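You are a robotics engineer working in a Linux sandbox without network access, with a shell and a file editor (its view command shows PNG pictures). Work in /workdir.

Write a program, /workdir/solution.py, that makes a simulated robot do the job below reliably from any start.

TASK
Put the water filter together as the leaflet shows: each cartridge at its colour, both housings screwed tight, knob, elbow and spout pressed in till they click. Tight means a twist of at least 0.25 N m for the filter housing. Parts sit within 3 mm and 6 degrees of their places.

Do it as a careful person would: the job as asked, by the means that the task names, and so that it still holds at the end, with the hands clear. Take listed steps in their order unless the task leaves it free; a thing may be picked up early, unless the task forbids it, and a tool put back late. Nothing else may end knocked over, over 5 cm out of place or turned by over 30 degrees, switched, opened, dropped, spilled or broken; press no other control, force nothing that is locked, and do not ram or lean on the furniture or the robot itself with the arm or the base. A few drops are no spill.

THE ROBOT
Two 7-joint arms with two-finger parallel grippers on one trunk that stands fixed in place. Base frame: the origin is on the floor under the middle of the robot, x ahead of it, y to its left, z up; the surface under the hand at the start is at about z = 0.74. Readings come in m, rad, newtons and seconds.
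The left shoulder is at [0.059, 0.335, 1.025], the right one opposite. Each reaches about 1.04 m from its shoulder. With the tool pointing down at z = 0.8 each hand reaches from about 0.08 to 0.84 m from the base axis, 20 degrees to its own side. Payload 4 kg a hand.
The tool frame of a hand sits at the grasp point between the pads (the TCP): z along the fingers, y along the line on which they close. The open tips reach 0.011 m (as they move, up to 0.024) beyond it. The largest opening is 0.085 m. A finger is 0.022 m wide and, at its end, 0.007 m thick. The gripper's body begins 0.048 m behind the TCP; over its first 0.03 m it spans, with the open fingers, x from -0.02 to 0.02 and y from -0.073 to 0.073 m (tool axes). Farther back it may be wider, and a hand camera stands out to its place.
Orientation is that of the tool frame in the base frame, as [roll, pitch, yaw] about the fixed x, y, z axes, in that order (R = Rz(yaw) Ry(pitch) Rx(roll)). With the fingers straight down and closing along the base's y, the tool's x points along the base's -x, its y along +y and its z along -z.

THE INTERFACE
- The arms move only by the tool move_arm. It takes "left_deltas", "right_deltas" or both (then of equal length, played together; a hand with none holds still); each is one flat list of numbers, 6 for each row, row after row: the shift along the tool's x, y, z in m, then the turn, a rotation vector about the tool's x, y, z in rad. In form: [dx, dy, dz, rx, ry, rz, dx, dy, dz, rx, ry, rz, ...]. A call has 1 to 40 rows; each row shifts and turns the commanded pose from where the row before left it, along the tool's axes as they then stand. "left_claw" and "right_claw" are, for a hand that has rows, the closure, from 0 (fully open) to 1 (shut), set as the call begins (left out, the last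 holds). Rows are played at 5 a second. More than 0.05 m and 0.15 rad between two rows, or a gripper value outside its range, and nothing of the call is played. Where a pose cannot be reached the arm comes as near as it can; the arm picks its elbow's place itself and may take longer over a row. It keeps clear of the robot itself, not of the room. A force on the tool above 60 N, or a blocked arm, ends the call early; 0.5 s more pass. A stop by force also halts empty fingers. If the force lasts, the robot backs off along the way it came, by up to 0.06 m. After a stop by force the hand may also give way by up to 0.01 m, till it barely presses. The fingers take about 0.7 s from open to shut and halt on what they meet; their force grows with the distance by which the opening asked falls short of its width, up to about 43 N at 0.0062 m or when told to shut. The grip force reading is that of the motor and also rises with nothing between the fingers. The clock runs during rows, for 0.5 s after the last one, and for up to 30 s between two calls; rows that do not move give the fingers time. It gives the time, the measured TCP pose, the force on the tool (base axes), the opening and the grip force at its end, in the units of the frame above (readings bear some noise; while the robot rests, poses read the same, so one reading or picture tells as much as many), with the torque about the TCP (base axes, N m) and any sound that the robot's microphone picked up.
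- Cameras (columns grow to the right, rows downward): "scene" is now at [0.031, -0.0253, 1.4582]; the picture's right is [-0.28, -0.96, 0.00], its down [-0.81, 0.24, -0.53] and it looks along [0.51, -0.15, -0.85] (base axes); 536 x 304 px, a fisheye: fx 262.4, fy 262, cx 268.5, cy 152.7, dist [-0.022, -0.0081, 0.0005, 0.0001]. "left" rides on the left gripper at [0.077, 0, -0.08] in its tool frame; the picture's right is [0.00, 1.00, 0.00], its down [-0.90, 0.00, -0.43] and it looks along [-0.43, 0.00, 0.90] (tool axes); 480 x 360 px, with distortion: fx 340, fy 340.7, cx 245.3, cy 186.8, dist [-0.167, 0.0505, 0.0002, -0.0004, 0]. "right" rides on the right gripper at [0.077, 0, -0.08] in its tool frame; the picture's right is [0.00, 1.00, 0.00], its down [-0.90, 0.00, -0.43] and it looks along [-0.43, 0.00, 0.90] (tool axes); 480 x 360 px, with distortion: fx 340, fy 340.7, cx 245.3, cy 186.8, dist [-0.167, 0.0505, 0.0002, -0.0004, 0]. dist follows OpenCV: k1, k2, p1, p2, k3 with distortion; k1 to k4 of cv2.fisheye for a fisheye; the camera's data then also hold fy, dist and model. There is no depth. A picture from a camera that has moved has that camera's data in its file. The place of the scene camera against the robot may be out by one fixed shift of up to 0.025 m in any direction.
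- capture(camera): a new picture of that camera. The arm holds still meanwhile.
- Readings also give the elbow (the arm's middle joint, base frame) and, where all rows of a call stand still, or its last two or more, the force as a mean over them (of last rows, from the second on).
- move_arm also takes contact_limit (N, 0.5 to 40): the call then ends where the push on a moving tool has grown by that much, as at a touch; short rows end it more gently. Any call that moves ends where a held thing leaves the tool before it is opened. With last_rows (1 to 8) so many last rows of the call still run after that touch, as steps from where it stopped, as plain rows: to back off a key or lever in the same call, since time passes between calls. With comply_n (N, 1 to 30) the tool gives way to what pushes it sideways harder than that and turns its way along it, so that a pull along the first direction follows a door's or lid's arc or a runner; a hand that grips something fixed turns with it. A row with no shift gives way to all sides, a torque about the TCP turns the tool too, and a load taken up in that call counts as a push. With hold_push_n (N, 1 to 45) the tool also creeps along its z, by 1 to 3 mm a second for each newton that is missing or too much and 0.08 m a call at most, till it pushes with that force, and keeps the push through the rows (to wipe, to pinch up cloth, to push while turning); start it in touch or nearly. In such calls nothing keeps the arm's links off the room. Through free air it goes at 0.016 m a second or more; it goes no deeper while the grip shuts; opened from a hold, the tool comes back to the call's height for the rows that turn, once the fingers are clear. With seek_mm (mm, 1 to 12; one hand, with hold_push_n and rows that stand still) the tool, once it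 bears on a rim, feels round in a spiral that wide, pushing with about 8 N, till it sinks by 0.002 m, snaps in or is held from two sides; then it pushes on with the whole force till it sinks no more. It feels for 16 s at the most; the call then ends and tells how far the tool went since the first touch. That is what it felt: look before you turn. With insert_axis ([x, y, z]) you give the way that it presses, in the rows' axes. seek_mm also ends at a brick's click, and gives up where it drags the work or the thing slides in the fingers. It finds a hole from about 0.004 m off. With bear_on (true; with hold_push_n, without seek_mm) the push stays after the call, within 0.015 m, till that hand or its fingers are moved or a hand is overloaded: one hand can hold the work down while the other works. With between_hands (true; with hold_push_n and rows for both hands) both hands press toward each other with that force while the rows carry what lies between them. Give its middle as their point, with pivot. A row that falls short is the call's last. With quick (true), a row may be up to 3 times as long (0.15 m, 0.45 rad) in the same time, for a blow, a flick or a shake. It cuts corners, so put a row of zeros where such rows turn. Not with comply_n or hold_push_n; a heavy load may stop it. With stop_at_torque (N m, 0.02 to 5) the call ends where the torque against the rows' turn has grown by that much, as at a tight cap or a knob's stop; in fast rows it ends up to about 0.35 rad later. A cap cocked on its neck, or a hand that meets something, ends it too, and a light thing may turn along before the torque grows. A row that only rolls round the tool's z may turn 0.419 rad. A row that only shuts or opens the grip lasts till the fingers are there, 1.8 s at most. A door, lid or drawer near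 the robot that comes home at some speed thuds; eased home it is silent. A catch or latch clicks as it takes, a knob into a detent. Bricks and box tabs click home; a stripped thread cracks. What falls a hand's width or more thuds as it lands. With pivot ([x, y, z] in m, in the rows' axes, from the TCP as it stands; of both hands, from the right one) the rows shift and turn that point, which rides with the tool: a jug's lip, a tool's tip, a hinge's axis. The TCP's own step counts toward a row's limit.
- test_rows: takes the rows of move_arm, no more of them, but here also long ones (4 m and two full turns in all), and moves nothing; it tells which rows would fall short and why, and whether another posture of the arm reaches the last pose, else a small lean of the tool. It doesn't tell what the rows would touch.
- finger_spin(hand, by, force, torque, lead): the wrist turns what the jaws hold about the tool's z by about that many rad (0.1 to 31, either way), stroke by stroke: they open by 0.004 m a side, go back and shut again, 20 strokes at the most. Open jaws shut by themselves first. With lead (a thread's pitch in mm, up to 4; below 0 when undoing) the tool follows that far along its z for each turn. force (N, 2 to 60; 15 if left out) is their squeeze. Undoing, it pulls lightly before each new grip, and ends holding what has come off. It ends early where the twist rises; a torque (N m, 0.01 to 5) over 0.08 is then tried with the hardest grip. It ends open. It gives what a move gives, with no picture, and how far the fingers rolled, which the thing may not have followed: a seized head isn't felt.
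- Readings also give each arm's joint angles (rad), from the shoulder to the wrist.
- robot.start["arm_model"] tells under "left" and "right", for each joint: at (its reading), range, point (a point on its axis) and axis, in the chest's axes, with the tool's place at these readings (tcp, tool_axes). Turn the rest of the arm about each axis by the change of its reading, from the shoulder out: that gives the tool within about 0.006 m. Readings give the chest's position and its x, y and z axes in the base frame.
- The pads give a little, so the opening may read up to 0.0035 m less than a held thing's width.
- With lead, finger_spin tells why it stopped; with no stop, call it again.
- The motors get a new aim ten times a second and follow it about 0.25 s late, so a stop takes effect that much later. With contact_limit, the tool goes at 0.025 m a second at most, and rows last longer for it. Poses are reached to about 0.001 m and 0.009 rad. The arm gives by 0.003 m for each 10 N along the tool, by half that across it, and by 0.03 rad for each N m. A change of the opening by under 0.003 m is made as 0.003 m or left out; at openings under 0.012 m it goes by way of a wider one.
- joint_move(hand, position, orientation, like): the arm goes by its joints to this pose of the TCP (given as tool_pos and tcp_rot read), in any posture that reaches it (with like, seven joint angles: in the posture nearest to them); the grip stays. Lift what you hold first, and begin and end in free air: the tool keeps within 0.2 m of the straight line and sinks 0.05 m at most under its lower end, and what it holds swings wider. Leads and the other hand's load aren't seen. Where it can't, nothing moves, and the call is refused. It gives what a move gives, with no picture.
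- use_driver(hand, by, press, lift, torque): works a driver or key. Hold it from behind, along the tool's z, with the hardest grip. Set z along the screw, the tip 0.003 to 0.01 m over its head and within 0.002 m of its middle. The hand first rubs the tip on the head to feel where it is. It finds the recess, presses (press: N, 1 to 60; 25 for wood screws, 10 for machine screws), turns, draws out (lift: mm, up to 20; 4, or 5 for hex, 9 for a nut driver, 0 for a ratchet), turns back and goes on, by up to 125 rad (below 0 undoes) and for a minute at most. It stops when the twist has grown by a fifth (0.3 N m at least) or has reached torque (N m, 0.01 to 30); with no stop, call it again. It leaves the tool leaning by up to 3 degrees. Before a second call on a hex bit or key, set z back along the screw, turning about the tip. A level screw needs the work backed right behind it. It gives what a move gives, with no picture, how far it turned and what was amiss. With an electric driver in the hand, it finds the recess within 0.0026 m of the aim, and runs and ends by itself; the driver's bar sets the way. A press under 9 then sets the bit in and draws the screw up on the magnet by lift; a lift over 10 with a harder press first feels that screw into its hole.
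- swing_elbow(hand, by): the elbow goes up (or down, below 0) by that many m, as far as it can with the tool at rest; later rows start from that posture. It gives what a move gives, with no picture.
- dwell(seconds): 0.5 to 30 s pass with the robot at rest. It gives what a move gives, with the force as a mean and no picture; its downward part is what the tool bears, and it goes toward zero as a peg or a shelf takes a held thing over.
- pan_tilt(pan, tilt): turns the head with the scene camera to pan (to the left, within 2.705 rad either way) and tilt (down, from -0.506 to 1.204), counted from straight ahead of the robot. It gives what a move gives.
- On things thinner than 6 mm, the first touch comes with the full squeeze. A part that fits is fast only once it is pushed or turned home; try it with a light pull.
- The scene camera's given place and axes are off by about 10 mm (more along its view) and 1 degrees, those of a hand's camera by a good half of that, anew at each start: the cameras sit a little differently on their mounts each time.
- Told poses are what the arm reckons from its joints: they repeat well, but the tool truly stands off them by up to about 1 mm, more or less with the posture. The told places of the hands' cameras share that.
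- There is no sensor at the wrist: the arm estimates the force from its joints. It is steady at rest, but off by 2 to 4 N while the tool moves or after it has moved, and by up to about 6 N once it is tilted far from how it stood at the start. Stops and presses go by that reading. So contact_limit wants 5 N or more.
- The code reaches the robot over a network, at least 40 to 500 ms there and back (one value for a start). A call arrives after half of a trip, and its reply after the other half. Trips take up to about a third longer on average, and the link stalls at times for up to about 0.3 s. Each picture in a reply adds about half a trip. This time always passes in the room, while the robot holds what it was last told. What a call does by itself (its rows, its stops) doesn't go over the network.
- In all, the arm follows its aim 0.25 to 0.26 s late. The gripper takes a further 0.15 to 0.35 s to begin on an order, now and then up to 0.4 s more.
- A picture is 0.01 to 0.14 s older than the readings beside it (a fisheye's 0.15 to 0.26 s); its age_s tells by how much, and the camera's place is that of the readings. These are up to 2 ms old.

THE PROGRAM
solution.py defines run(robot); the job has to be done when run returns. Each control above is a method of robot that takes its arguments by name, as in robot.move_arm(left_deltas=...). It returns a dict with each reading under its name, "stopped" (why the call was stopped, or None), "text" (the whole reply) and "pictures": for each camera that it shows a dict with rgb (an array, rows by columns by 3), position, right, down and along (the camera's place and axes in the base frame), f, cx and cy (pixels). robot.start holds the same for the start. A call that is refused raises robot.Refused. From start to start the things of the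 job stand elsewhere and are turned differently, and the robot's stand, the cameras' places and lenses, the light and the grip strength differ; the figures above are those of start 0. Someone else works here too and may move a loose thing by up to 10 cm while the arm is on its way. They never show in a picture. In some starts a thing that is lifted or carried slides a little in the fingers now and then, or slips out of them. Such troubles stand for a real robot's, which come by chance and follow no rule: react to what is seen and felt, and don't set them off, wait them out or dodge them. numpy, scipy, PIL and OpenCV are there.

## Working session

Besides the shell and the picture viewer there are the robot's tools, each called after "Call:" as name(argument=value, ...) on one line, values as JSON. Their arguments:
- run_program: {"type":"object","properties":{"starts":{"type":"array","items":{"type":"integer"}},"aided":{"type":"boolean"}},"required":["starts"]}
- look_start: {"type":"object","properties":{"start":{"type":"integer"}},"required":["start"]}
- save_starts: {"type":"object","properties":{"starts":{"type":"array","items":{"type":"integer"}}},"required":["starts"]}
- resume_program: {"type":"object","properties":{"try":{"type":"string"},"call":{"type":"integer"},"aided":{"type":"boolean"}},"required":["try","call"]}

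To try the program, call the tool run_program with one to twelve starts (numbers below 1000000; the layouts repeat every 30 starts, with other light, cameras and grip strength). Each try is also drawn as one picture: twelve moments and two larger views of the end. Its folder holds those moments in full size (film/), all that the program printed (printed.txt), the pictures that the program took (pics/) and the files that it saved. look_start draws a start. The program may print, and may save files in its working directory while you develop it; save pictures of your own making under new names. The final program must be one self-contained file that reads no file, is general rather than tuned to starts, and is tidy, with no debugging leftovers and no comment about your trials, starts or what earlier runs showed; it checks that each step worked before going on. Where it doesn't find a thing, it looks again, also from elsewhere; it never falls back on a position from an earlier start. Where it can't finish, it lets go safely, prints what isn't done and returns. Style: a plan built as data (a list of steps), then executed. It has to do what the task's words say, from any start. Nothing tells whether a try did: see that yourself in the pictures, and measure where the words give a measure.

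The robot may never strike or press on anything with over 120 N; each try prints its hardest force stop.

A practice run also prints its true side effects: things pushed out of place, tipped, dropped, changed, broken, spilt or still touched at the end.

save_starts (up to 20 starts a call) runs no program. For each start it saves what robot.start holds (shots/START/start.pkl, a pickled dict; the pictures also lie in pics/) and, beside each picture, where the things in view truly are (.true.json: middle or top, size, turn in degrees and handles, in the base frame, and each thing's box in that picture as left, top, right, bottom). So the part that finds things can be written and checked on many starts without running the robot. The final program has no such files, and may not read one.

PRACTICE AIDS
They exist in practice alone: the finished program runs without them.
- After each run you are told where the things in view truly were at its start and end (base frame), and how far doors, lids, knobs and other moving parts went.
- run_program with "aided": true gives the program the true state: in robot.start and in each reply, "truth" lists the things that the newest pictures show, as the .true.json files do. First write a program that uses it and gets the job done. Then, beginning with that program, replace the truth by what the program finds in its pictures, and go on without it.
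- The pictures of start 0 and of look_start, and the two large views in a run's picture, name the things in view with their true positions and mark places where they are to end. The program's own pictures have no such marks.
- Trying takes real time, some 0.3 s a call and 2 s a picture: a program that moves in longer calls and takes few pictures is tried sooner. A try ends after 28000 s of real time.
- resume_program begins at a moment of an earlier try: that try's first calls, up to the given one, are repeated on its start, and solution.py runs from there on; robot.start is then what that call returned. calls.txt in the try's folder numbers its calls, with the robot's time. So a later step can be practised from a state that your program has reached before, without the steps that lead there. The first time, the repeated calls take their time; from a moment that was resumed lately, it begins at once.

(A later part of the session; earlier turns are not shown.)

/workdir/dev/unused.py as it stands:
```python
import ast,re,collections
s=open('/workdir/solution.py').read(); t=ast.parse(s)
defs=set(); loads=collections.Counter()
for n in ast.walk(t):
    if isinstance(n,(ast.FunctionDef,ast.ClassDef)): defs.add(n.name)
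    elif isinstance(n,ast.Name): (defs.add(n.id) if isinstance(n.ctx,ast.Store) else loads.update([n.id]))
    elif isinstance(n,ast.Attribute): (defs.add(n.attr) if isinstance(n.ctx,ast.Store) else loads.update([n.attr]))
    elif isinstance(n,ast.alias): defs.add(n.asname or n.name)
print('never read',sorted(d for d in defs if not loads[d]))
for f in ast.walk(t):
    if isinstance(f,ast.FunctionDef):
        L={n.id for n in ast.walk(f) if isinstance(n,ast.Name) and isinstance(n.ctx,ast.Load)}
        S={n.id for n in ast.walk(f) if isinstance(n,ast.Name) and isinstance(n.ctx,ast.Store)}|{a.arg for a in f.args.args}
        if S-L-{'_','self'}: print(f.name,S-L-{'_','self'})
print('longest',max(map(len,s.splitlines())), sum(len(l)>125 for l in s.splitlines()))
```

Call:
run_program(starts=[320,321,322,323,324,325,326,327,328,329], aided=false)

```text
start 320: the program ran to its end; ended at 1697 s after 680 calls; force stops 0; side effects: none; picture: runs/029_start320/film.png
truly, at the start (base frame, m): sealing ring middle [0.749, -0.365, 0.761], turned 90.0 degrees; pleated cartridge middle [0.664, -0.28, 0.798], turned 90.0 degrees; centring ring middle [0.659, -0.413, 0.755], turned -84.0 degrees; sealing ring middle [0.749, -0.28, 0.761], turned 90.0 degrees; resin cartridge middle [0.656, -0.333, 0.798], turned 65.0 degrees; centring ring middle [0.545, -0.069, 0.756], turned 11.0 degrees; filter housing middle [0.574, 0.065, 0.808], turned 90.0 degrees; filter housing middle [0.548, 0.149, 0.777], turned -15.0 degrees; swan neck spout middle [0.674, 0.1, 0.817], turned 90.0 degrees; inlet elbow middle [0.728, 0.11, 0.76], turned -48.0 degrees; valve knob middle [0.778, 0.168, 0.762], turned 119.0 degrees; water filter leaflet middle [0.39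, -0.133, 0.873], turned 89.0 degrees; teal t-shirt middle [0.543, -0.578, 0.776], its own corners (two of the hem, then the upper outer ends) [[0.539, -0.499, 0.745], [0.547, -0.571, 0.745], [0.445, -0.627, 0.745], [0.62, -0.523, 0.745]], the middle of its top edge [0.52, -0.662, 0.749], 21% lying open; ironing tray middle [0.534, -0.575, 0.755], turned 180.0 degrees
truly, at the end (base frame, m): pleated cartridge middle [0.629, -0.154, 0.844], turned 101.0 degrees; centring ring middle [0.629, -0.154, 0.884], turned 0.0 degrees; resin cartridge middle [0.629, -0.064, 0.844], turned 74.0 degrees; centring ring middle [0.63, -0.064, 0.884], turned -27.0 degrees; filter housing middle [0.629, -0.154, 0.844], turned 64.0 degrees; filter housing middle [0.629, -0.064, 0.844], turned 12.0 degrees; swan neck spout middle [0.621, 0.017, 0.85], turned 90.0 degrees; inlet elbow middle [0.628, -0.222, 0.808], turned 89.0 degrees; valve knob middle [0.669, -0.005, 0.8], turned 74.0 degrees; teal t-shirt middle [0.543, -0.578, 0.776], its own corners (two of the hem, then the upper outer ends) [[0.539, -0.499, 0.745], [0.547, -0.571, 0.745], [0.445, -0.627, 0.745], [0.62, -0.523, 0.745]], the middle of its top edge [0.52, -0.662, 0.749], 21% lying open; ironing tray middle [0.534, -0.575, 0.755], turned 180.0 degrees
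done: sealing ring round the white boss
done: sealing ring round the orange boss
done: pleated cartridge on the white boss
done: resin cartridge on the orange boss
done: centring ring on the pleated cartridge
done: centring ring on the resin cartridge
done: housing screwed over the pleated cartridge
done: housing screwed over the resin cartridge
done: knob clicked onto the valve
done: elbow clicked into the blue port
done: spout clicked into the chrome port

start 321: the program ran to its end; ended at 2014 s after 795 calls; force stops 0; side effects: none; picture: runs/029_start321/film.png
truly, at the start (base frame, m): sealing ring middle [0.749, -0.265, 0.761], turned 90.0 degrees; pleated cartridge middle [0.664, -0.18, 0.798], turned 90.0 degrees; centring ring middle [0.554, -0.28, 0.756], turned 19.0 degrees; sealing ring middle [0.749, -0.18, 0.761], turned 90.0 degrees; resin cartridge middle [0.682, -0.298, 0.798], turned 90.0 degrees; centring ring middle [0.604, -0.203, 0.756], turned 174.0 degrees; filter housing middle [0.541, 0.165, 0.778], turned -104.0 degrees; filter housing middle [0.597, 0.246, 0.777], turned -35.0 degrees; swan neck spout middle [0.674, 0.2, 0.817], turned 90.0 degrees; inlet elbow middle [0.741, 0.182, 0.776], turned -177.0 degrees; valve knob middle [0.817, 0.227, 0.75], turned 107.0 degrees; water filter leaflet middle [0.394, -0.01, 0.873], turned 90.0 degrees; teal t-shirt middle [0.543, -0.478, 0.776], its own corners (two of the hem, then the upper outer ends) [[0.539, -0.399, 0.745], [0.547, -0.471, 0.745], [0.445, -0.527, 0.745], [0.62, -0.423, 0.745]], the middle of its top edge [0.52, -0.562, 0.749], 21% lying open; filter base middle [0.639, -0.01, 0.784], turned 90.0 degrees; ironing tray middle [0.534, -0.475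, 0.755], turned 180.0 degrees; filter parts board middle [0.659, -0.01, 0.754], turned 90.0 degrees
truly, at the end (base frame, m): pleated cartridge middle [0.629, -0.055, 0.844], turned 86.0 degrees; centring ring middle [0.629, -0.054, 0.884], turned 3.0 degrees; sealing ring middle [0.629, 0.036, 0.786], turned 100.0 degrees; resin cartridge middle [0.63, 0.035, 0.844], turned 90.0 degrees; centring ring middle [0.631, 0.035, 0.884], turned 146.0 degrees; filter housing middle [0.63, 0.035, 0.844], turned 24.0 degrees; filter housing middle [0.629, -0.055, 0.844], turned 176.0 degrees; swan neck spout middle [0.622, 0.117, 0.85], turned 89.0 degrees; inlet elbow middle [0.629, -0.123, 0.808], turned 90.0 degrees; valve knob middle [0.67, 0.095, 0.8], turned 45.0 degrees; teal t-shirt middle [0.543, -0.478, 0.776], its own corners (two of the hem, then the upper outer ends) [[0.539, -0.399, 0.745], [0.547, -0.471, 0.745], [0.445, -0.527, 0.745], [0.62, -0.423, 0.745]], the middle of its top edge [0.52, -0.562, 0.749], 21% lying open; ironing tray middle [0.534, -0.475, 0.755], turned 180.0 degrees
done: sealing ring round the white boss
sealing ring round the orange boss: the sealing ring slipped out of the fingers
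sealing ring round the orange boss: the sealing ring slipped out of the fingers
sealing ring round the orange boss: the left hand met something on its way to the sealing ring
done: sealing ring round the orange boss
done: pleated cartridge on the white boss
done: resin cartridge on the orange boss
done: centring ring on the pleated cartridge
done: centring ring on the resin cartridge
done: housing screwed over the pleated cartridge
done: housing screwed over the resin cartridge
done: knob clicked onto the valve
elbow clicked into the blue port: the inlet elbow is not where it was
done: elbow clicked into the blue port
done: spout clicked into the chrome port

start 322: the program ran to its end; ended at 1559 s after 721 calls; force stops 0; side effects: none; picture: runs/029_start322/film.png
truly, at the start (base frame, m): sealing ring middle [0.749, -0.215, 0.761], turned 90.0 degrees; pleated cartridge middle [0.664, -0.13, 0.798], turned 90.0 degrees; centring ring middle [0.595, -0.143, 0.756], turned 169.0 degrees; sealing ring middle [0.749, -0.13, 0.761], turned 90.0 degrees; resin cartridge middle [0.663, -0.296, 0.781], turned -49.0 degrees; centring ring middle [0.731, -0.006, 0.756], turned -86.0 degrees; filter housing middle [0.574, 0.215, 0.808], turned 90.0 degrees; filter housing middle [0.542, 0.3, 0.777], turned 45.0 degrees; swan neck spout middle [0.674, 0.25, 0.817], turned 90.0 degrees; inlet elbow middle [0.794, 0.261, 0.76], turned -26.0 degrees; valve knob middle [0.719, 0.326, 0.762], turned 85.0 degrees; water filter leaflet middle [0.393, 0.028, 0.873], turned 92.0 degrees; filter base middle [0.639, 0.04, 0.784], turned 90.0 degrees; filter parts board middle [0.659, 0.04, 0.754], turned 90.0 degrees; teal t-shirt middle [0.543,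 -0.429, 0.776], its own corners (two of the hem, then the upper outer ends) [[0.539, -0.349, 0.745], [0.547, -0.422, 0.745], [0.445, -0.477, 0.745], [0.62, -0.374, 0.745]], the middle of its top edge [0.52, -0.512, 0.749], 21% lying open
truly, at the end (base frame, m): pleated cartridge middle [0.627, -0.005, 0.844], turned 97.0 degrees; centring ring middle [0.627, -0.005, 0.884], turned -144.0 degrees; resin cartridge middle [0.629, 0.085, 0.844], turned 18.0 degrees; centring ring middle [0.63, 0.085, 0.884], turned -115.0 degrees; filter housing middle [0.627, -0.005, 0.844], turned -2.0 degrees; filter housing middle [0.629, 0.085, 0.844], turned 4.0 degrees; swan neck spout middle [0.622, 0.166, 0.85], turned 89.0 degrees; inlet elbow middle [0.626, -0.073, 0.808], turned 91.0 degrees; valve knob middle [0.67, 0.144, 0.8], turned 29.0 degrees; teal t-shirt middle [0.543, -0.429, 0.776], its own corners (two of the hem, then the upper outer ends) [[0.539, -0.349, 0.745], [0.547, -0.422, 0.745], [0.445, -0.477, 0.745], [0.62, -0.374, 0.745]], the middle of its top edge [0.52, -0.513, 0.749], 21% lying open; ironing tray middle [0.534, -0.425, 0.755], turned 180.0 degrees
done: sealing ring round the white boss
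done: sealing ring round the orange boss
done: pleated cartridge on the white boss
done: resin cartridge on the orange boss
done: centring ring on the pleated cartridge
done: centring ring on the resin cartridge
done: housing screwed over the pleated cartridge
housing screwed over the resin cartridge: the filter housing did not go in
done: housing screwed over the resin cartridge
done: knob clicked onto the valve
done: elbow clicked into the blue port
done: spout clicked into the chrome port

start 323: the program ran to its end; ended at 1546 s after 688 calls; force stops 0; side effects: none; picture: runs/029_start323/film.png
truly, at the start (base frame, m): sealing ring middle [0.601, 0.215, 0.761], turned -90.0 degrees; pleated cartridge middle [0.686, 0.13, 0.798], turned -90.0 degrees; centring ring middle [0.489, 0.114, 0.744], turned -60.0 degrees; sealing ring middle [0.601, 0.13, 0.761], turned -90.0 degrees; resin cartridge middle [0.738, 0.297, 0.781], turned 154.0 degrees; centring ring middle [0.816, 0.205, 0.756], turned -6.0 degrees; filter housing middle [0.776, -0.215, 0.808], turned -90.0 degrees; filter housing middle [0.759, -0.303, 0.777], turned 9.0 degrees; swan neck spout middle [0.676, -0.25, 0.817], turned -90.0 degrees; inlet elbow middle [0.535, -0.224, 0.752], turned -63.0 degrees; valve knob middle [0.563, -0.315, 0.762], turned 33.0 degrees; filter base middle [0.711, -0.04, 0.784], turned -90.0 degrees
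truly, at the end (base frame, m): sealing ring middle [0.725, 0.005, 0.786], turned -158.0 degrees; pleated cartridge middle [0.725, 0.005, 0.844], turned -50.0 degrees; centring ring middle [0.725, -0.085, 0.884], turned -119.0 degrees; sealing ring middle [0.725, -0.085, 0.786], turned -107.0 degrees; resin cartridge middle [0.724, -0.085, 0.844], turned 67.0 degrees; centring ring middle [0.726, 0.004, 0.884], turned -25.0 degrees; filter housing middle [0.725, 0.005, 0.844], turned -78.0 degrees; filter housing middle [0.725, -0.085, 0.844], turned 68.0 degrees; swan neck spout middle [0.732, -0.166, 0.85], turned -91.0 degrees; inlet elbow middle [0.724, 0.073, 0.808], turned -87.0 degrees; valve knob middle [0.685, -0.145, 0.8], turned -48.0 degrees
done: sealing ring round the white boss
done: sealing ring round the orange boss
done: pleated cartridge on the white boss
done: resin cartridge on the orange boss
done: centring ring on the pleated cartridge
done: centring ring on the resin cartridge
done: housing screwed over the pleated cartridge
done: housing screwed over the resin cartridge
done: knob clicked onto the valve
done: elbow clicked into the blue port
done: spout clicked into the chrome port

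start 324: the program ran to its end; ended at 1716 s after 694 calls; force stops 0; side effects: none; picture: runs/029_start324/film.png
truly, at the start (base frame, m): sealing ring middle [0.749, -0.315, 0.761], turned 90.0 degrees; pleated cartridge middle [0.639, -0.256, 0.798], turned 160.0 degrees; centring ring middle [0.527, -0.341, 0.756], turned -95.0 degrees; sealing ring middle [0.749, -0.23, 0.761], turned 90.0 degrees; resin cartridge middle [0.689, -0.331, 0.798], turned -180.0 degrees; centring ring middle [0.634, -0.344, 0.756], turned -166.0 degrees; filter housing middle [0.574, 0.115, 0.808], turned 90.0 degrees; filter housing middle [0.38, 0.299, 0.766], turned -25.0 degrees; swan neck spout middle [0.674, 0.15, 0.817], turned 90.0 degrees; inlet elbow middle [0.718, 0.104, 0.76], turned 150.0 degrees; valve knob middle [0.78, 0.168, 0.762], turned 170.0 degrees; water filter leaflet middle [0.394, -0.06, 0.873], turned 90.0 degrees; filter base middle [0.639, -0.06, 0.784], turned 90.0 degrees; teal t-shirt middle [0.543, -0.528, 0.776], its own corners (two of the hem, then the upper outer ends) [[0.539, -0.449, 0.745], [0.547, -0.521, 0.745], [0.445, -0.577, 0.745], [0.62, -0.473, 0.745]], the middle of its top edge [0.52, -0.612, 0.749], 21% lying open; ironing tray middle [0.534, -0.525, 0.755], turned 180.0 degrees
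truly, at the end (base frame, m): pleated cartridge middle [0.628, -0.105, 0.844], turned 165.0 degrees; centring ring middle [0.629, -0.104, 0.884], turned -121.0 degrees; sealing ring middle [0.628, -0.015, 0.786], turned 131.0 degrees; resin cartridge middle [0.629, -0.015, 0.844], turned -175.0 degrees; centring ring middle [0.628, -0.014, 0.884], turned 136.0 degrees; filter housing middle [0.628, -0.105, 0.844], turned 70.0 degrees; filter housing middle [0.628, -0.015, 0.844], turned -34.0 degrees; swan neck spout middle [0.621, 0.067, 0.85], turned 90.0 degrees; inlet elbow middle [0.627, -0.173, 0.808], turned 87.0 degrees; valve knob middle [0.669, 0.045, 0.8], turned -177.0 degrees; teal t-shirt middle [0.543, -0.528, 0.776], its own corners (two of the hem, then the upper outer ends) [[0.539, -0.449, 0.745], [0.547, -0.521, 0.745], [0.445, -0.577, 0.745], [0.62, -0.473, 0.745]], the middle of its top edge [0.52, -0.612, 0.749], 21% lying open; ironing tray middle [0.534, -0.525, 0.755], turned 180.0 degrees
done: sealing ring round the white boss
done: sealing ring round the orange boss
done: pleated cartridge on the white boss
done: resin cartridge on the orange boss
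done: centring ring on the pleated cartridge
done: centring ring on the resin cartridge
done: housing screwed over the pleated cartridge
done: housing screwed over the resin cartridge
done: knob clicked onto the valve
elbow clicked into the blue port: the right hand met something on its way to the inlet elbow
done: elbow clicked into the blue port
done: spout clicked into the chrome port

start 325: the program ran to its end; ended at 1638 s after 704 calls; force stops 0; side effects: none; picture: runs/029_start325/film.png
truly, at the start (base frame, m): sealing ring middle [0.749, -0.365, 0.761], turned 90.0 degrees; pleated cartridge middle [0.664, -0.28, 0.798], turned 90.0 degrees; centring ring middle [0.609, -0.385, 0.756], turned -79.0 degrees; sealing ring middle [0.749, -0.28, 0.761], turned 90.0 degrees; resin cartridge middle [0.674, -0.447, 0.782], turned 69.0 degrees; centring ring middle [0.779, -0.163, 0.756], turned -153.0 degrees; filter housing middle [0.56, 0.076, 0.777], turned -120.0 degrees; filter housing middle [0.557, 0.181, 0.777], turned -134.0 degrees; swan neck spout middle [0.674, 0.1, 0.817], turned 90.0 degrees; inlet elbow middle [0.716, 0.071, 0.76], turned 82.0 degrees; valve knob middle [0.713, 0.164, 0.762], turned -67.0 degrees; water filter leaflet middle [0.389, -0.133, 0.873], turned 89.0 degrees; teal t-shirt middle [0.543, -0.579, 0.776], its own corners (two of the hem, then the upper outer ends) [[0.539, -0.499, 0.745], [0.547, -0.572, 0.745], [0.444, -0.628, 0.745], [0.62, -0.524, 0.745]], the middle of its top edge [0.52, -0.663, 0.749], 21% lying open; ironing tray middle [0.534, -0.576, 0.755], turned 180.0 degrees; filter base middle [0.639, -0.11, 0.784], turned 90.0 degrees; filter parts board middle [0.659,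 -0.11, 0.754], turned 90.0 degrees
truly, at the end (base frame, m): pleated cartridge middle [0.628, -0.154, 0.844], turned 108.0 degrees; centring ring middle [0.628, -0.154, 0.884], turned 23.0 degrees; resin cartridge middle [0.628, -0.064, 0.844], turned 125.0 degrees; centring ring middle [0.628, -0.064, 0.884], turned -150.0 degrees; filter housing middle [0.628, -0.155, 0.844], turned -160.0 degrees; filter housing middle [0.628, -0.065, 0.844], turned 10.0 degrees; swan neck spout middle [0.621, 0.017, 0.85], turned 89.0 degrees; inlet elbow middle [0.628, -0.223, 0.808], turned 92.0 degrees; valve knob middle [0.668, -0.005, 0.8], turned -50.0 degrees; teal t-shirt middle [0.543, -0.579, 0.776], its own corners (two of the hem, then the upper outer ends) [[0.539, -0.5, 0.745], [0.547, -0.572, 0.745], [0.444, -0.628, 0.745], [0.62, -0.525, 0.745]], the middle of its top edge [0.52, -0.663, 0.749], 21% lying open; ironing tray middle [0.534, -0.576, 0.755], turned 180.0 degrees
done: sealing ring round the white boss
done: sealing ring round the orange boss
done: pleated cartridge on the white boss
done: resin cartridge on the orange boss
done: centring ring on the pleated cartridge
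centring ring on the resin cartridge: the centring ring is not where it was
done: centring ring on the resin cartridge
done: housing screwed over the pleated cartridge
done: housing screwed over the resin cartridge
done: knob clicked onto the valve
done: elbow clicked into the blue port
done: spout clicked into the chrome port

start 326: the program ran to its end; ended at 1312 s after 651 calls; force stops 0; side effects: none; picture: runs/029_start326/film.png
truly, at the start (base frame, m): sealing ring middle [0.749, -0.265, 0.761], turned 90.0 degrees; pleated cartridge middle [0.631, -0.191, 0.798], turned 105.0 degrees; centring ring middle [0.496, -0.283, 0.744], turned 129.0 degrees; sealing ring middle [0.749, -0.18, 0.761], turned 90.0 degrees; resin cartridge middle [0.593, -0.29, 0.798], turned 68.0 degrees; centring ring middle [0.79, -0.109, 0.756], turned -132.0 degrees; filter housing middle [0.574, 0.165, 0.808], turned 90.0 degrees; filter housing middle [0.457, 0.238, 0.765], turned -124.0 degrees; swan neck spout middle [0.674, 0.2, 0.817], turned 90.0 degrees; inlet elbow middle [0.754, 0.172, 0.776], turned 90.0 degrees; valve knob middle [0.768, 0.234, 0.762], turned 117.0 degrees; water filter leaflet middle [0.38, -0.015, 0.873], turned 90.0 degrees; filter base middle [0.639, -0.01, 0.784], turned 90.0 degrees; filter parts board middle [0.659, -0.01, 0.754], turned 90.0 degrees; teal t-shirt middle [0.543, -0.478, 0.776], its own corners (two of the hem, then the upper outer ends) [[0.539, -0.399, 0.745], [0.547, -0.471, 0.745], [0.445, -0.527, 0.745], [0.62, -0.423, 0.745]], the middle of its top edge [0.52, -0.562, 0.749], 21% lying open; ironing tray middle [0.534, -0.475, 0.755], turned 180.0 degrees
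truly, at the end (base frame, m): pleated cartridge middle [0.627, -0.053, 0.844], turned 82.0 degrees; centring ring middle [0.627, -0.053, 0.884], turned 33.0 degrees; sealing ring middle [0.628, 0.037, 0.786], turned 133.0 degrees; resin cartridge middle [0.628, 0.036, 0.844], turned 53.0 degrees; centring ring middle [0.628, 0.036, 0.884], turned -94.0 degrees; filter housing middle [0.628, -0.054, 0.844], turned 86.0 degrees; filter housing middle [0.628, 0.036, 0.844], turned -89.0 degrees; swan neck spout middle [0.62, 0.118, 0.85], turned 90.0 degrees; inlet elbow middle [0.627, -0.122, 0.808], turned 90.0 degrees; valve knob middle [0.668, 0.096, 0.8], turned 108.0 degrees; teal t-shirt middle [0.543, -0.478, 0.776], its own corners (two of the hem, then the upper outer ends) [[0.539, -0.399, 0.745], [0.547, -0.471, 0.745], [0.445, -0.527, 0.745], [0.62, -0.423, 0.745]], the middle of its top edge [0.52, -0.562, 0.749], 21% lying open; ironing tray middle [0.534, -0.475, 0.755], turned 180.0 degrees
done: sealing ring round the white boss
done: sealing ring round the orange boss
done: pleated cartridge on the white boss
done: resin cartridge on the orange boss
done: centring ring on the pleated cartridge
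done: centring ring on the resin cartridge
done: housing screwed over the pleated cartridge
done: housing screwed over the resin cartridge
done: knob clicked onto the valve
done: elbow clicked into the blue port
done: spout clicked into the chrome port

start 327: the program ran to its end; ended at 1785 s after 759 calls; force stops 0; side effects: none; picture: runs/029_start327/film.png
truly, at the start (base frame, m): sealing ring middle [0.601, 0.215, 0.761], turned -90.0 degrees; pleated cartridge middle [0.716, 0.163, 0.798], turned -63.0 degrees; centring ring middle [0.61, 0.291, 0.744], turned -26.0 degrees; sealing ring middle [0.601, 0.13, 0.761], turned -90.0 degrees; resin cartridge middle [0.726, 0.297, 0.782], turned 13.0 degrees; centring ring middle [0.808, 0.264, 0.754], turned -88.0 degrees; filter housing middle [0.776, -0.215, 0.808], turned -90.0 degrees; filter housing middle [0.774, -0.284, 0.777], turned -97.0 degrees; swan neck spout middle [0.676, -0.25, 0.817], turned -90.0 degrees; inlet elbow middle [0.534, -0.239, 0.757], turned 174.0 degrees; valve knob middle [0.621, -0.276, 0.762], turned -170.0 degrees; filter base middle [0.711, -0.04, 0.784], turned -90.0 degrees; filter parts board middle [0.691, -0.04, 0.754], turned -90.0 degrees
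truly, at the end (base frame, m): sealing ring middle [0.726, 0.005, 0.786], turned -168.0 degrees; pleated cartridge middle [0.726, 0.005, 0.844], turned -91.0 degrees; centring ring middle [0.726, 0.004, 0.884], turned -102.0 degrees; sealing ring middle [0.726, -0.085, 0.786], turned -96.0 degrees; resin cartridge middle [0.725, -0.085, 0.844], turned -43.0 degrees; centring ring middle [0.725, -0.085, 0.884], turned -147.0 degrees; filter housing middle [0.725, 0.005, 0.844], turned -103.0 degrees; filter housing middle [0.725, -0.085, 0.844], turned 70.0 degrees; swan neck spout middle [0.733, -0.166, 0.85], turned -90.0 degrees; inlet elbow middle [0.725, 0.073, 0.808], turned -87.0 degrees; valve knob middle [0.685, -0.145, 0.8], turned -132.0 degrees
done: sealing ring round the white boss
done: sealing ring round the orange boss
done: pleated cartridge on the white boss
done: resin cartridge on the orange boss
done: centring ring on the pleated cartridge
done: centring ring on the resin cartridge
done: housing screwed over the pleated cartridge
done: housing screwed over the resin cartridge
done: knob clicked onto the valve
done: elbow clicked into the blue port
done: spout clicked into the chrome port

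start 328: the program ran to its end; ended at 1680 s after 729 calls; force stops 0; side effects: none; picture: runs/029_start328/film.png
truly, at the start (base frame, m): sealing ring middle [0.551, 0.265, 0.761], turned -90.0 degrees; pleated cartridge middle [0.617, 0.189, 0.798], turned 10.0 degrees; centring ring middle [0.723, 0.299, 0.756], turned -6.0 degrees; sealing ring middle [0.551, 0.18, 0.761], turned -90.0 degrees; resin cartridge middle [0.694, 0.224, 0.798], turned 51.0 degrees; centring ring middle [0.534, -0.032, 0.756], turned -178.0 degrees; filter housing middle [0.726, -0.165, 0.808], turned -90.0 degrees; filter housing middle [0.762, -0.249, 0.777], turned 128.0 degrees; swan neck spout middle [0.626, -0.2, 0.817], turned -90.0 degrees; inlet elbow middle [0.526, -0.227, 0.76], turned 30.0 degrees; valve knob middle [0.482, -0.275, 0.75], turned 34.0 degrees; filter base middle [0.661, 0.01, 0.784], turned -90.0 degrees; filter parts board middle [0.641, 0.01, 0.754], turned -90.0 degrees; teal t-shirt middle [0.757, 0.478, 0.776], its own corners (two of the hem, then the upper outer ends) [[0.761, 0.399, 0.745], [0.753, 0.471, 0.745], [0.855, 0.527, 0.745], [0.68, 0.423, 0.745]], the middle of its top edge [0.78, 0.562, 0.749], 21% lying open
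truly, at the end (base frame, m): sealing ring middle [0.676, 0.054, 0.786], turned -117.0 degrees; pleated cartridge middle [0.675, 0.054, 0.844], turned 38.0 degrees; centring ring middle [0.676, 0.054, 0.884], turned -47.0 degrees; sealing ring middle [0.675, -0.036, 0.786], turned -93.0 degrees; resin cartridge middle [0.675, -0.036, 0.844], turned 47.0 degrees; centring ring middle [0.674, -0.036, 0.884], turned 128.0 degrees; filter housing middle [0.675, 0.055, 0.844], turned -103.0 degrees; filter housing middle [0.675, -0.035, 0.844], turned 105.0 degrees; swan neck spout middle [0.683, -0.117, 0.85], turned -90.0 degrees; inlet elbow middle [0.675, 0.123, 0.808], turned -86.0 degrees; valve knob middle [0.635, -0.095, 0.8], turned 48.0 degrees
done: sealing ring round the white boss
done: sealing ring round the orange boss
done: pleated cartridge on the white boss
done: resin cartridge on the orange boss
done: centring ring on the pleated cartridge
done: centring ring on the resin cartridge
done: housing screwed over the pleated cartridge
done: housing screwed over the resin cartridge
done: knob clicked onto the valve
done: elbow clicked into the blue port
spout clicked into the chrome port: the left hand met something on its way to the swan neck spout
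done: spout clicked into the chrome port

start 329: the program ran to its end; ended at 1475 s after 737 calls; force stops 0; side effects: none; picture: runs/029_start329/film.png
truly, at the start (base frame, m): sealing ring middle [0.749, -0.265, 0.761], turned 90.0 degrees; pleated cartridge middle [0.664, -0.18, 0.798], turned 90.0 degrees; centring ring middle [0.597, -0.313, 0.755], turned -133.0 degrees; sealing ring middle [0.749, -0.18, 0.761], turned 90.0 degrees; resin cartridge middle [0.664, -0.304, 0.798], turned -17.0 degrees; centring ring middle [0.541, -0.098, 0.756], turned -107.0 degrees; filter housing middle [0.611, 0.226, 0.777], turned 109.0 degrees; filter housing middle [0.497, 0.243, 0.769], turned 11.0 degrees; swan neck spout middle [0.674, 0.2, 0.817], turned 90.0 degrees; inlet elbow middle [0.731, 0.213, 0.76], turned -50.0 degrees; valve knob middle [0.789, 0.243, 0.762], turned -94.0 degrees; water filter leaflet middle [0.394, -0.01, 0.873], turned 90.0 degrees; filter base middle [0.639, -0.01, 0.784], turned 90.0 degrees; teal t-shirt middle [0.543, -0.478, 0.776], its own corners (two of the hem, then the upper outer ends) [[0.539, -0.399, 0.745], [0.547, -0.471, 0.745], [0.445, -0.527, 0.745], [0.62, -0.423, 0.745]], the middle of its top edge [0.52, -0.562, 0.749], 21% lying open
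truly, at the end (base frame, m): pleated cartridge middle [0.628, -0.054, 0.844], turned 96.0 degrees; centring ring middle [0.628, -0.054, 0.884], turned -24.0 degrees; sealing ring middle [0.628, 0.036, 0.786], turned 107.0 degrees; resin cartridge middle [0.628, 0.036, 0.844], turned -26.0 degrees; centring ring middle [0.628, 0.035, 0.884], turned -64.0 degrees; filter housing middle [0.628, -0.054, 0.844], turned 36.0 degrees; filter housing middle [0.628, 0.036, 0.844], turned 59.0 degrees; swan neck spout middle [0.621, 0.117, 0.85], turned 89.0 degrees; inlet elbow middle [0.627, -0.122, 0.808], turned 88.0 degrees; valve knob middle [0.668, 0.096, 0.8], turned -167.0 degrees; teal t-shirt middle [0.543, -0.478, 0.776], its own corners (two of the hem, then the upper outer ends) [[0.539, -0.399, 0.745], [0.547, -0.471, 0.745], [0.445, -0.527, 0.745], [0.62, -0.423, 0.745]], the middle of its top edge [0.52, -0.562, 0.749], 21% lying open; ironing tray middle [0.534, -0.475, 0.755], turned 180.0 degrees
done: sealing ring round the white boss
done: sealing ring round the orange boss
done: pleated cartridge on the white boss
done: resin cartridge on the orange boss
done: centring ring on the pleated cartridge
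done: centring ring on the resin cartridge
done: housing screwed over the pleated cartridge
done: housing screwed over the resin cartridge
done: knob clicked onto the valve
done: elbow clicked into the blue port
done: spout clicked into the chrome port
```

```bash
cd /workdir && cmp solution.py /tmp/solution_029.py && cmp solution.py runs/029_start320/solution.py && echo "final = tested" && cd dev && export OMP_NUM_THREADS=1 OPENBLAS_NUM_THREADS=1 && cat c28.py && python3 unused.py; python3 c28.py 029 seal 320:0.629,-0.109,1 321:0.6295,-0.010,1 322:0.628,0.040,1 324:0.628,-0.060,1 325:0.628,-0.110,1 326:0.628,-0.009,1 329:0.628,-0.009,1
```

```text
final = tested
"""Crops of the last pictures that show a station point: c28.py run 'start:mx,my,sign' ..."""
from rl import *
def crops(d, P, n, half, low=False):
    out=[]; fs=sorted(glob.glob(d+'/pics/*.json'),key=lambda f:-int(os.path.basename(f).split('_')[0]))
    for f in fs:
        j=json.load(open(f)); j['rgb']=cv2.imread(f[:-5]+'.png')
        if j['model']!='radial': continue
        v=View(Camera(j),j); px=v.project(P); dist=np.linalg.norm(v.eye-P)
        if not v.camera.inside(px,30) or dist>.36: continue
        x,y=np.rint(px).astype(int); r=int(.008*340/dist); b,g,rr=j['rgb'][y-r:y+r,x-r:x+r].reshape(-1,3).T.astype(int)
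        if not low and np.mean(b-rr>25)<.5: continue
        h=half*340/dist; k=150/h; M=np.array([[k,0,150-k*px[0]],[0,k,150-k*px[1]]]); im=cv2.warpAffine(j['rgb'],M,(300,300),flags=cv2.INTER_CUBIC)
        cv2.putText(im,d[-3:]+' '+os.path.basename(f)[:-5],(4,16),0,.5,(0,255,255),1); out.append(im)
        if len(out)==n: break
    return out+[np.zeros((300,300,3),np.uint8)]*(n-len(out))
ims=[]
for a in sys.argv[3:]:
    s,v=a.split(':'); mx,my,sg=map(float,v.split(',')); d=f'/workdir/runs/{sys.argv[1]}_start{s}'
    if sys.argv[2]=='knob': ims+=crops(d,np.array([mx+sg*.04,my+sg*.105,.8]),2,.045)
    else: ims+=crops(d,np.array([mx,my,.79]),4,.09,True)
grid(ims,4)
never read ['_', '__init__', 'run']
longest 124 0
```

View /workdir/v/a.png

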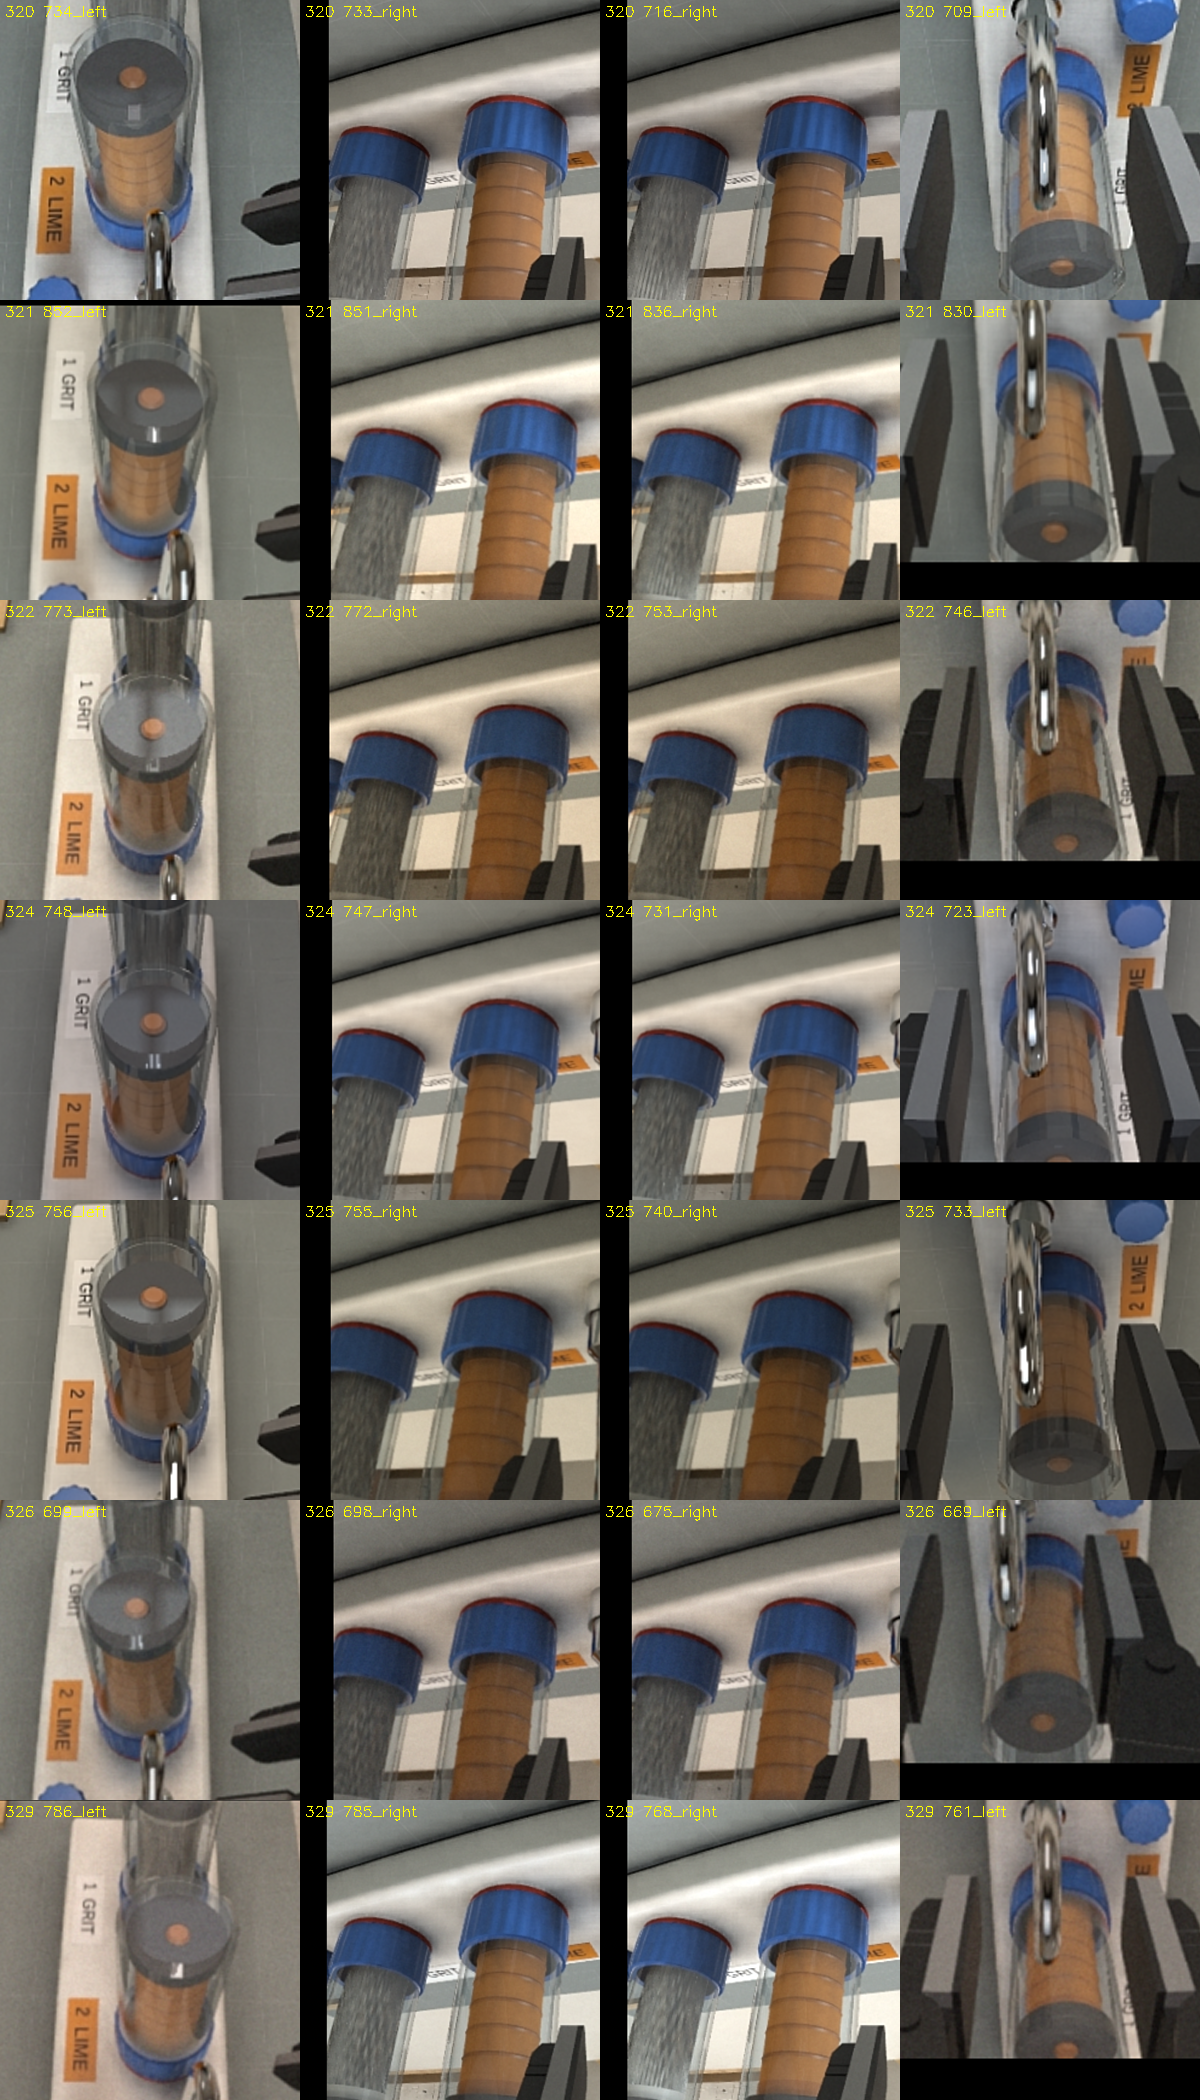

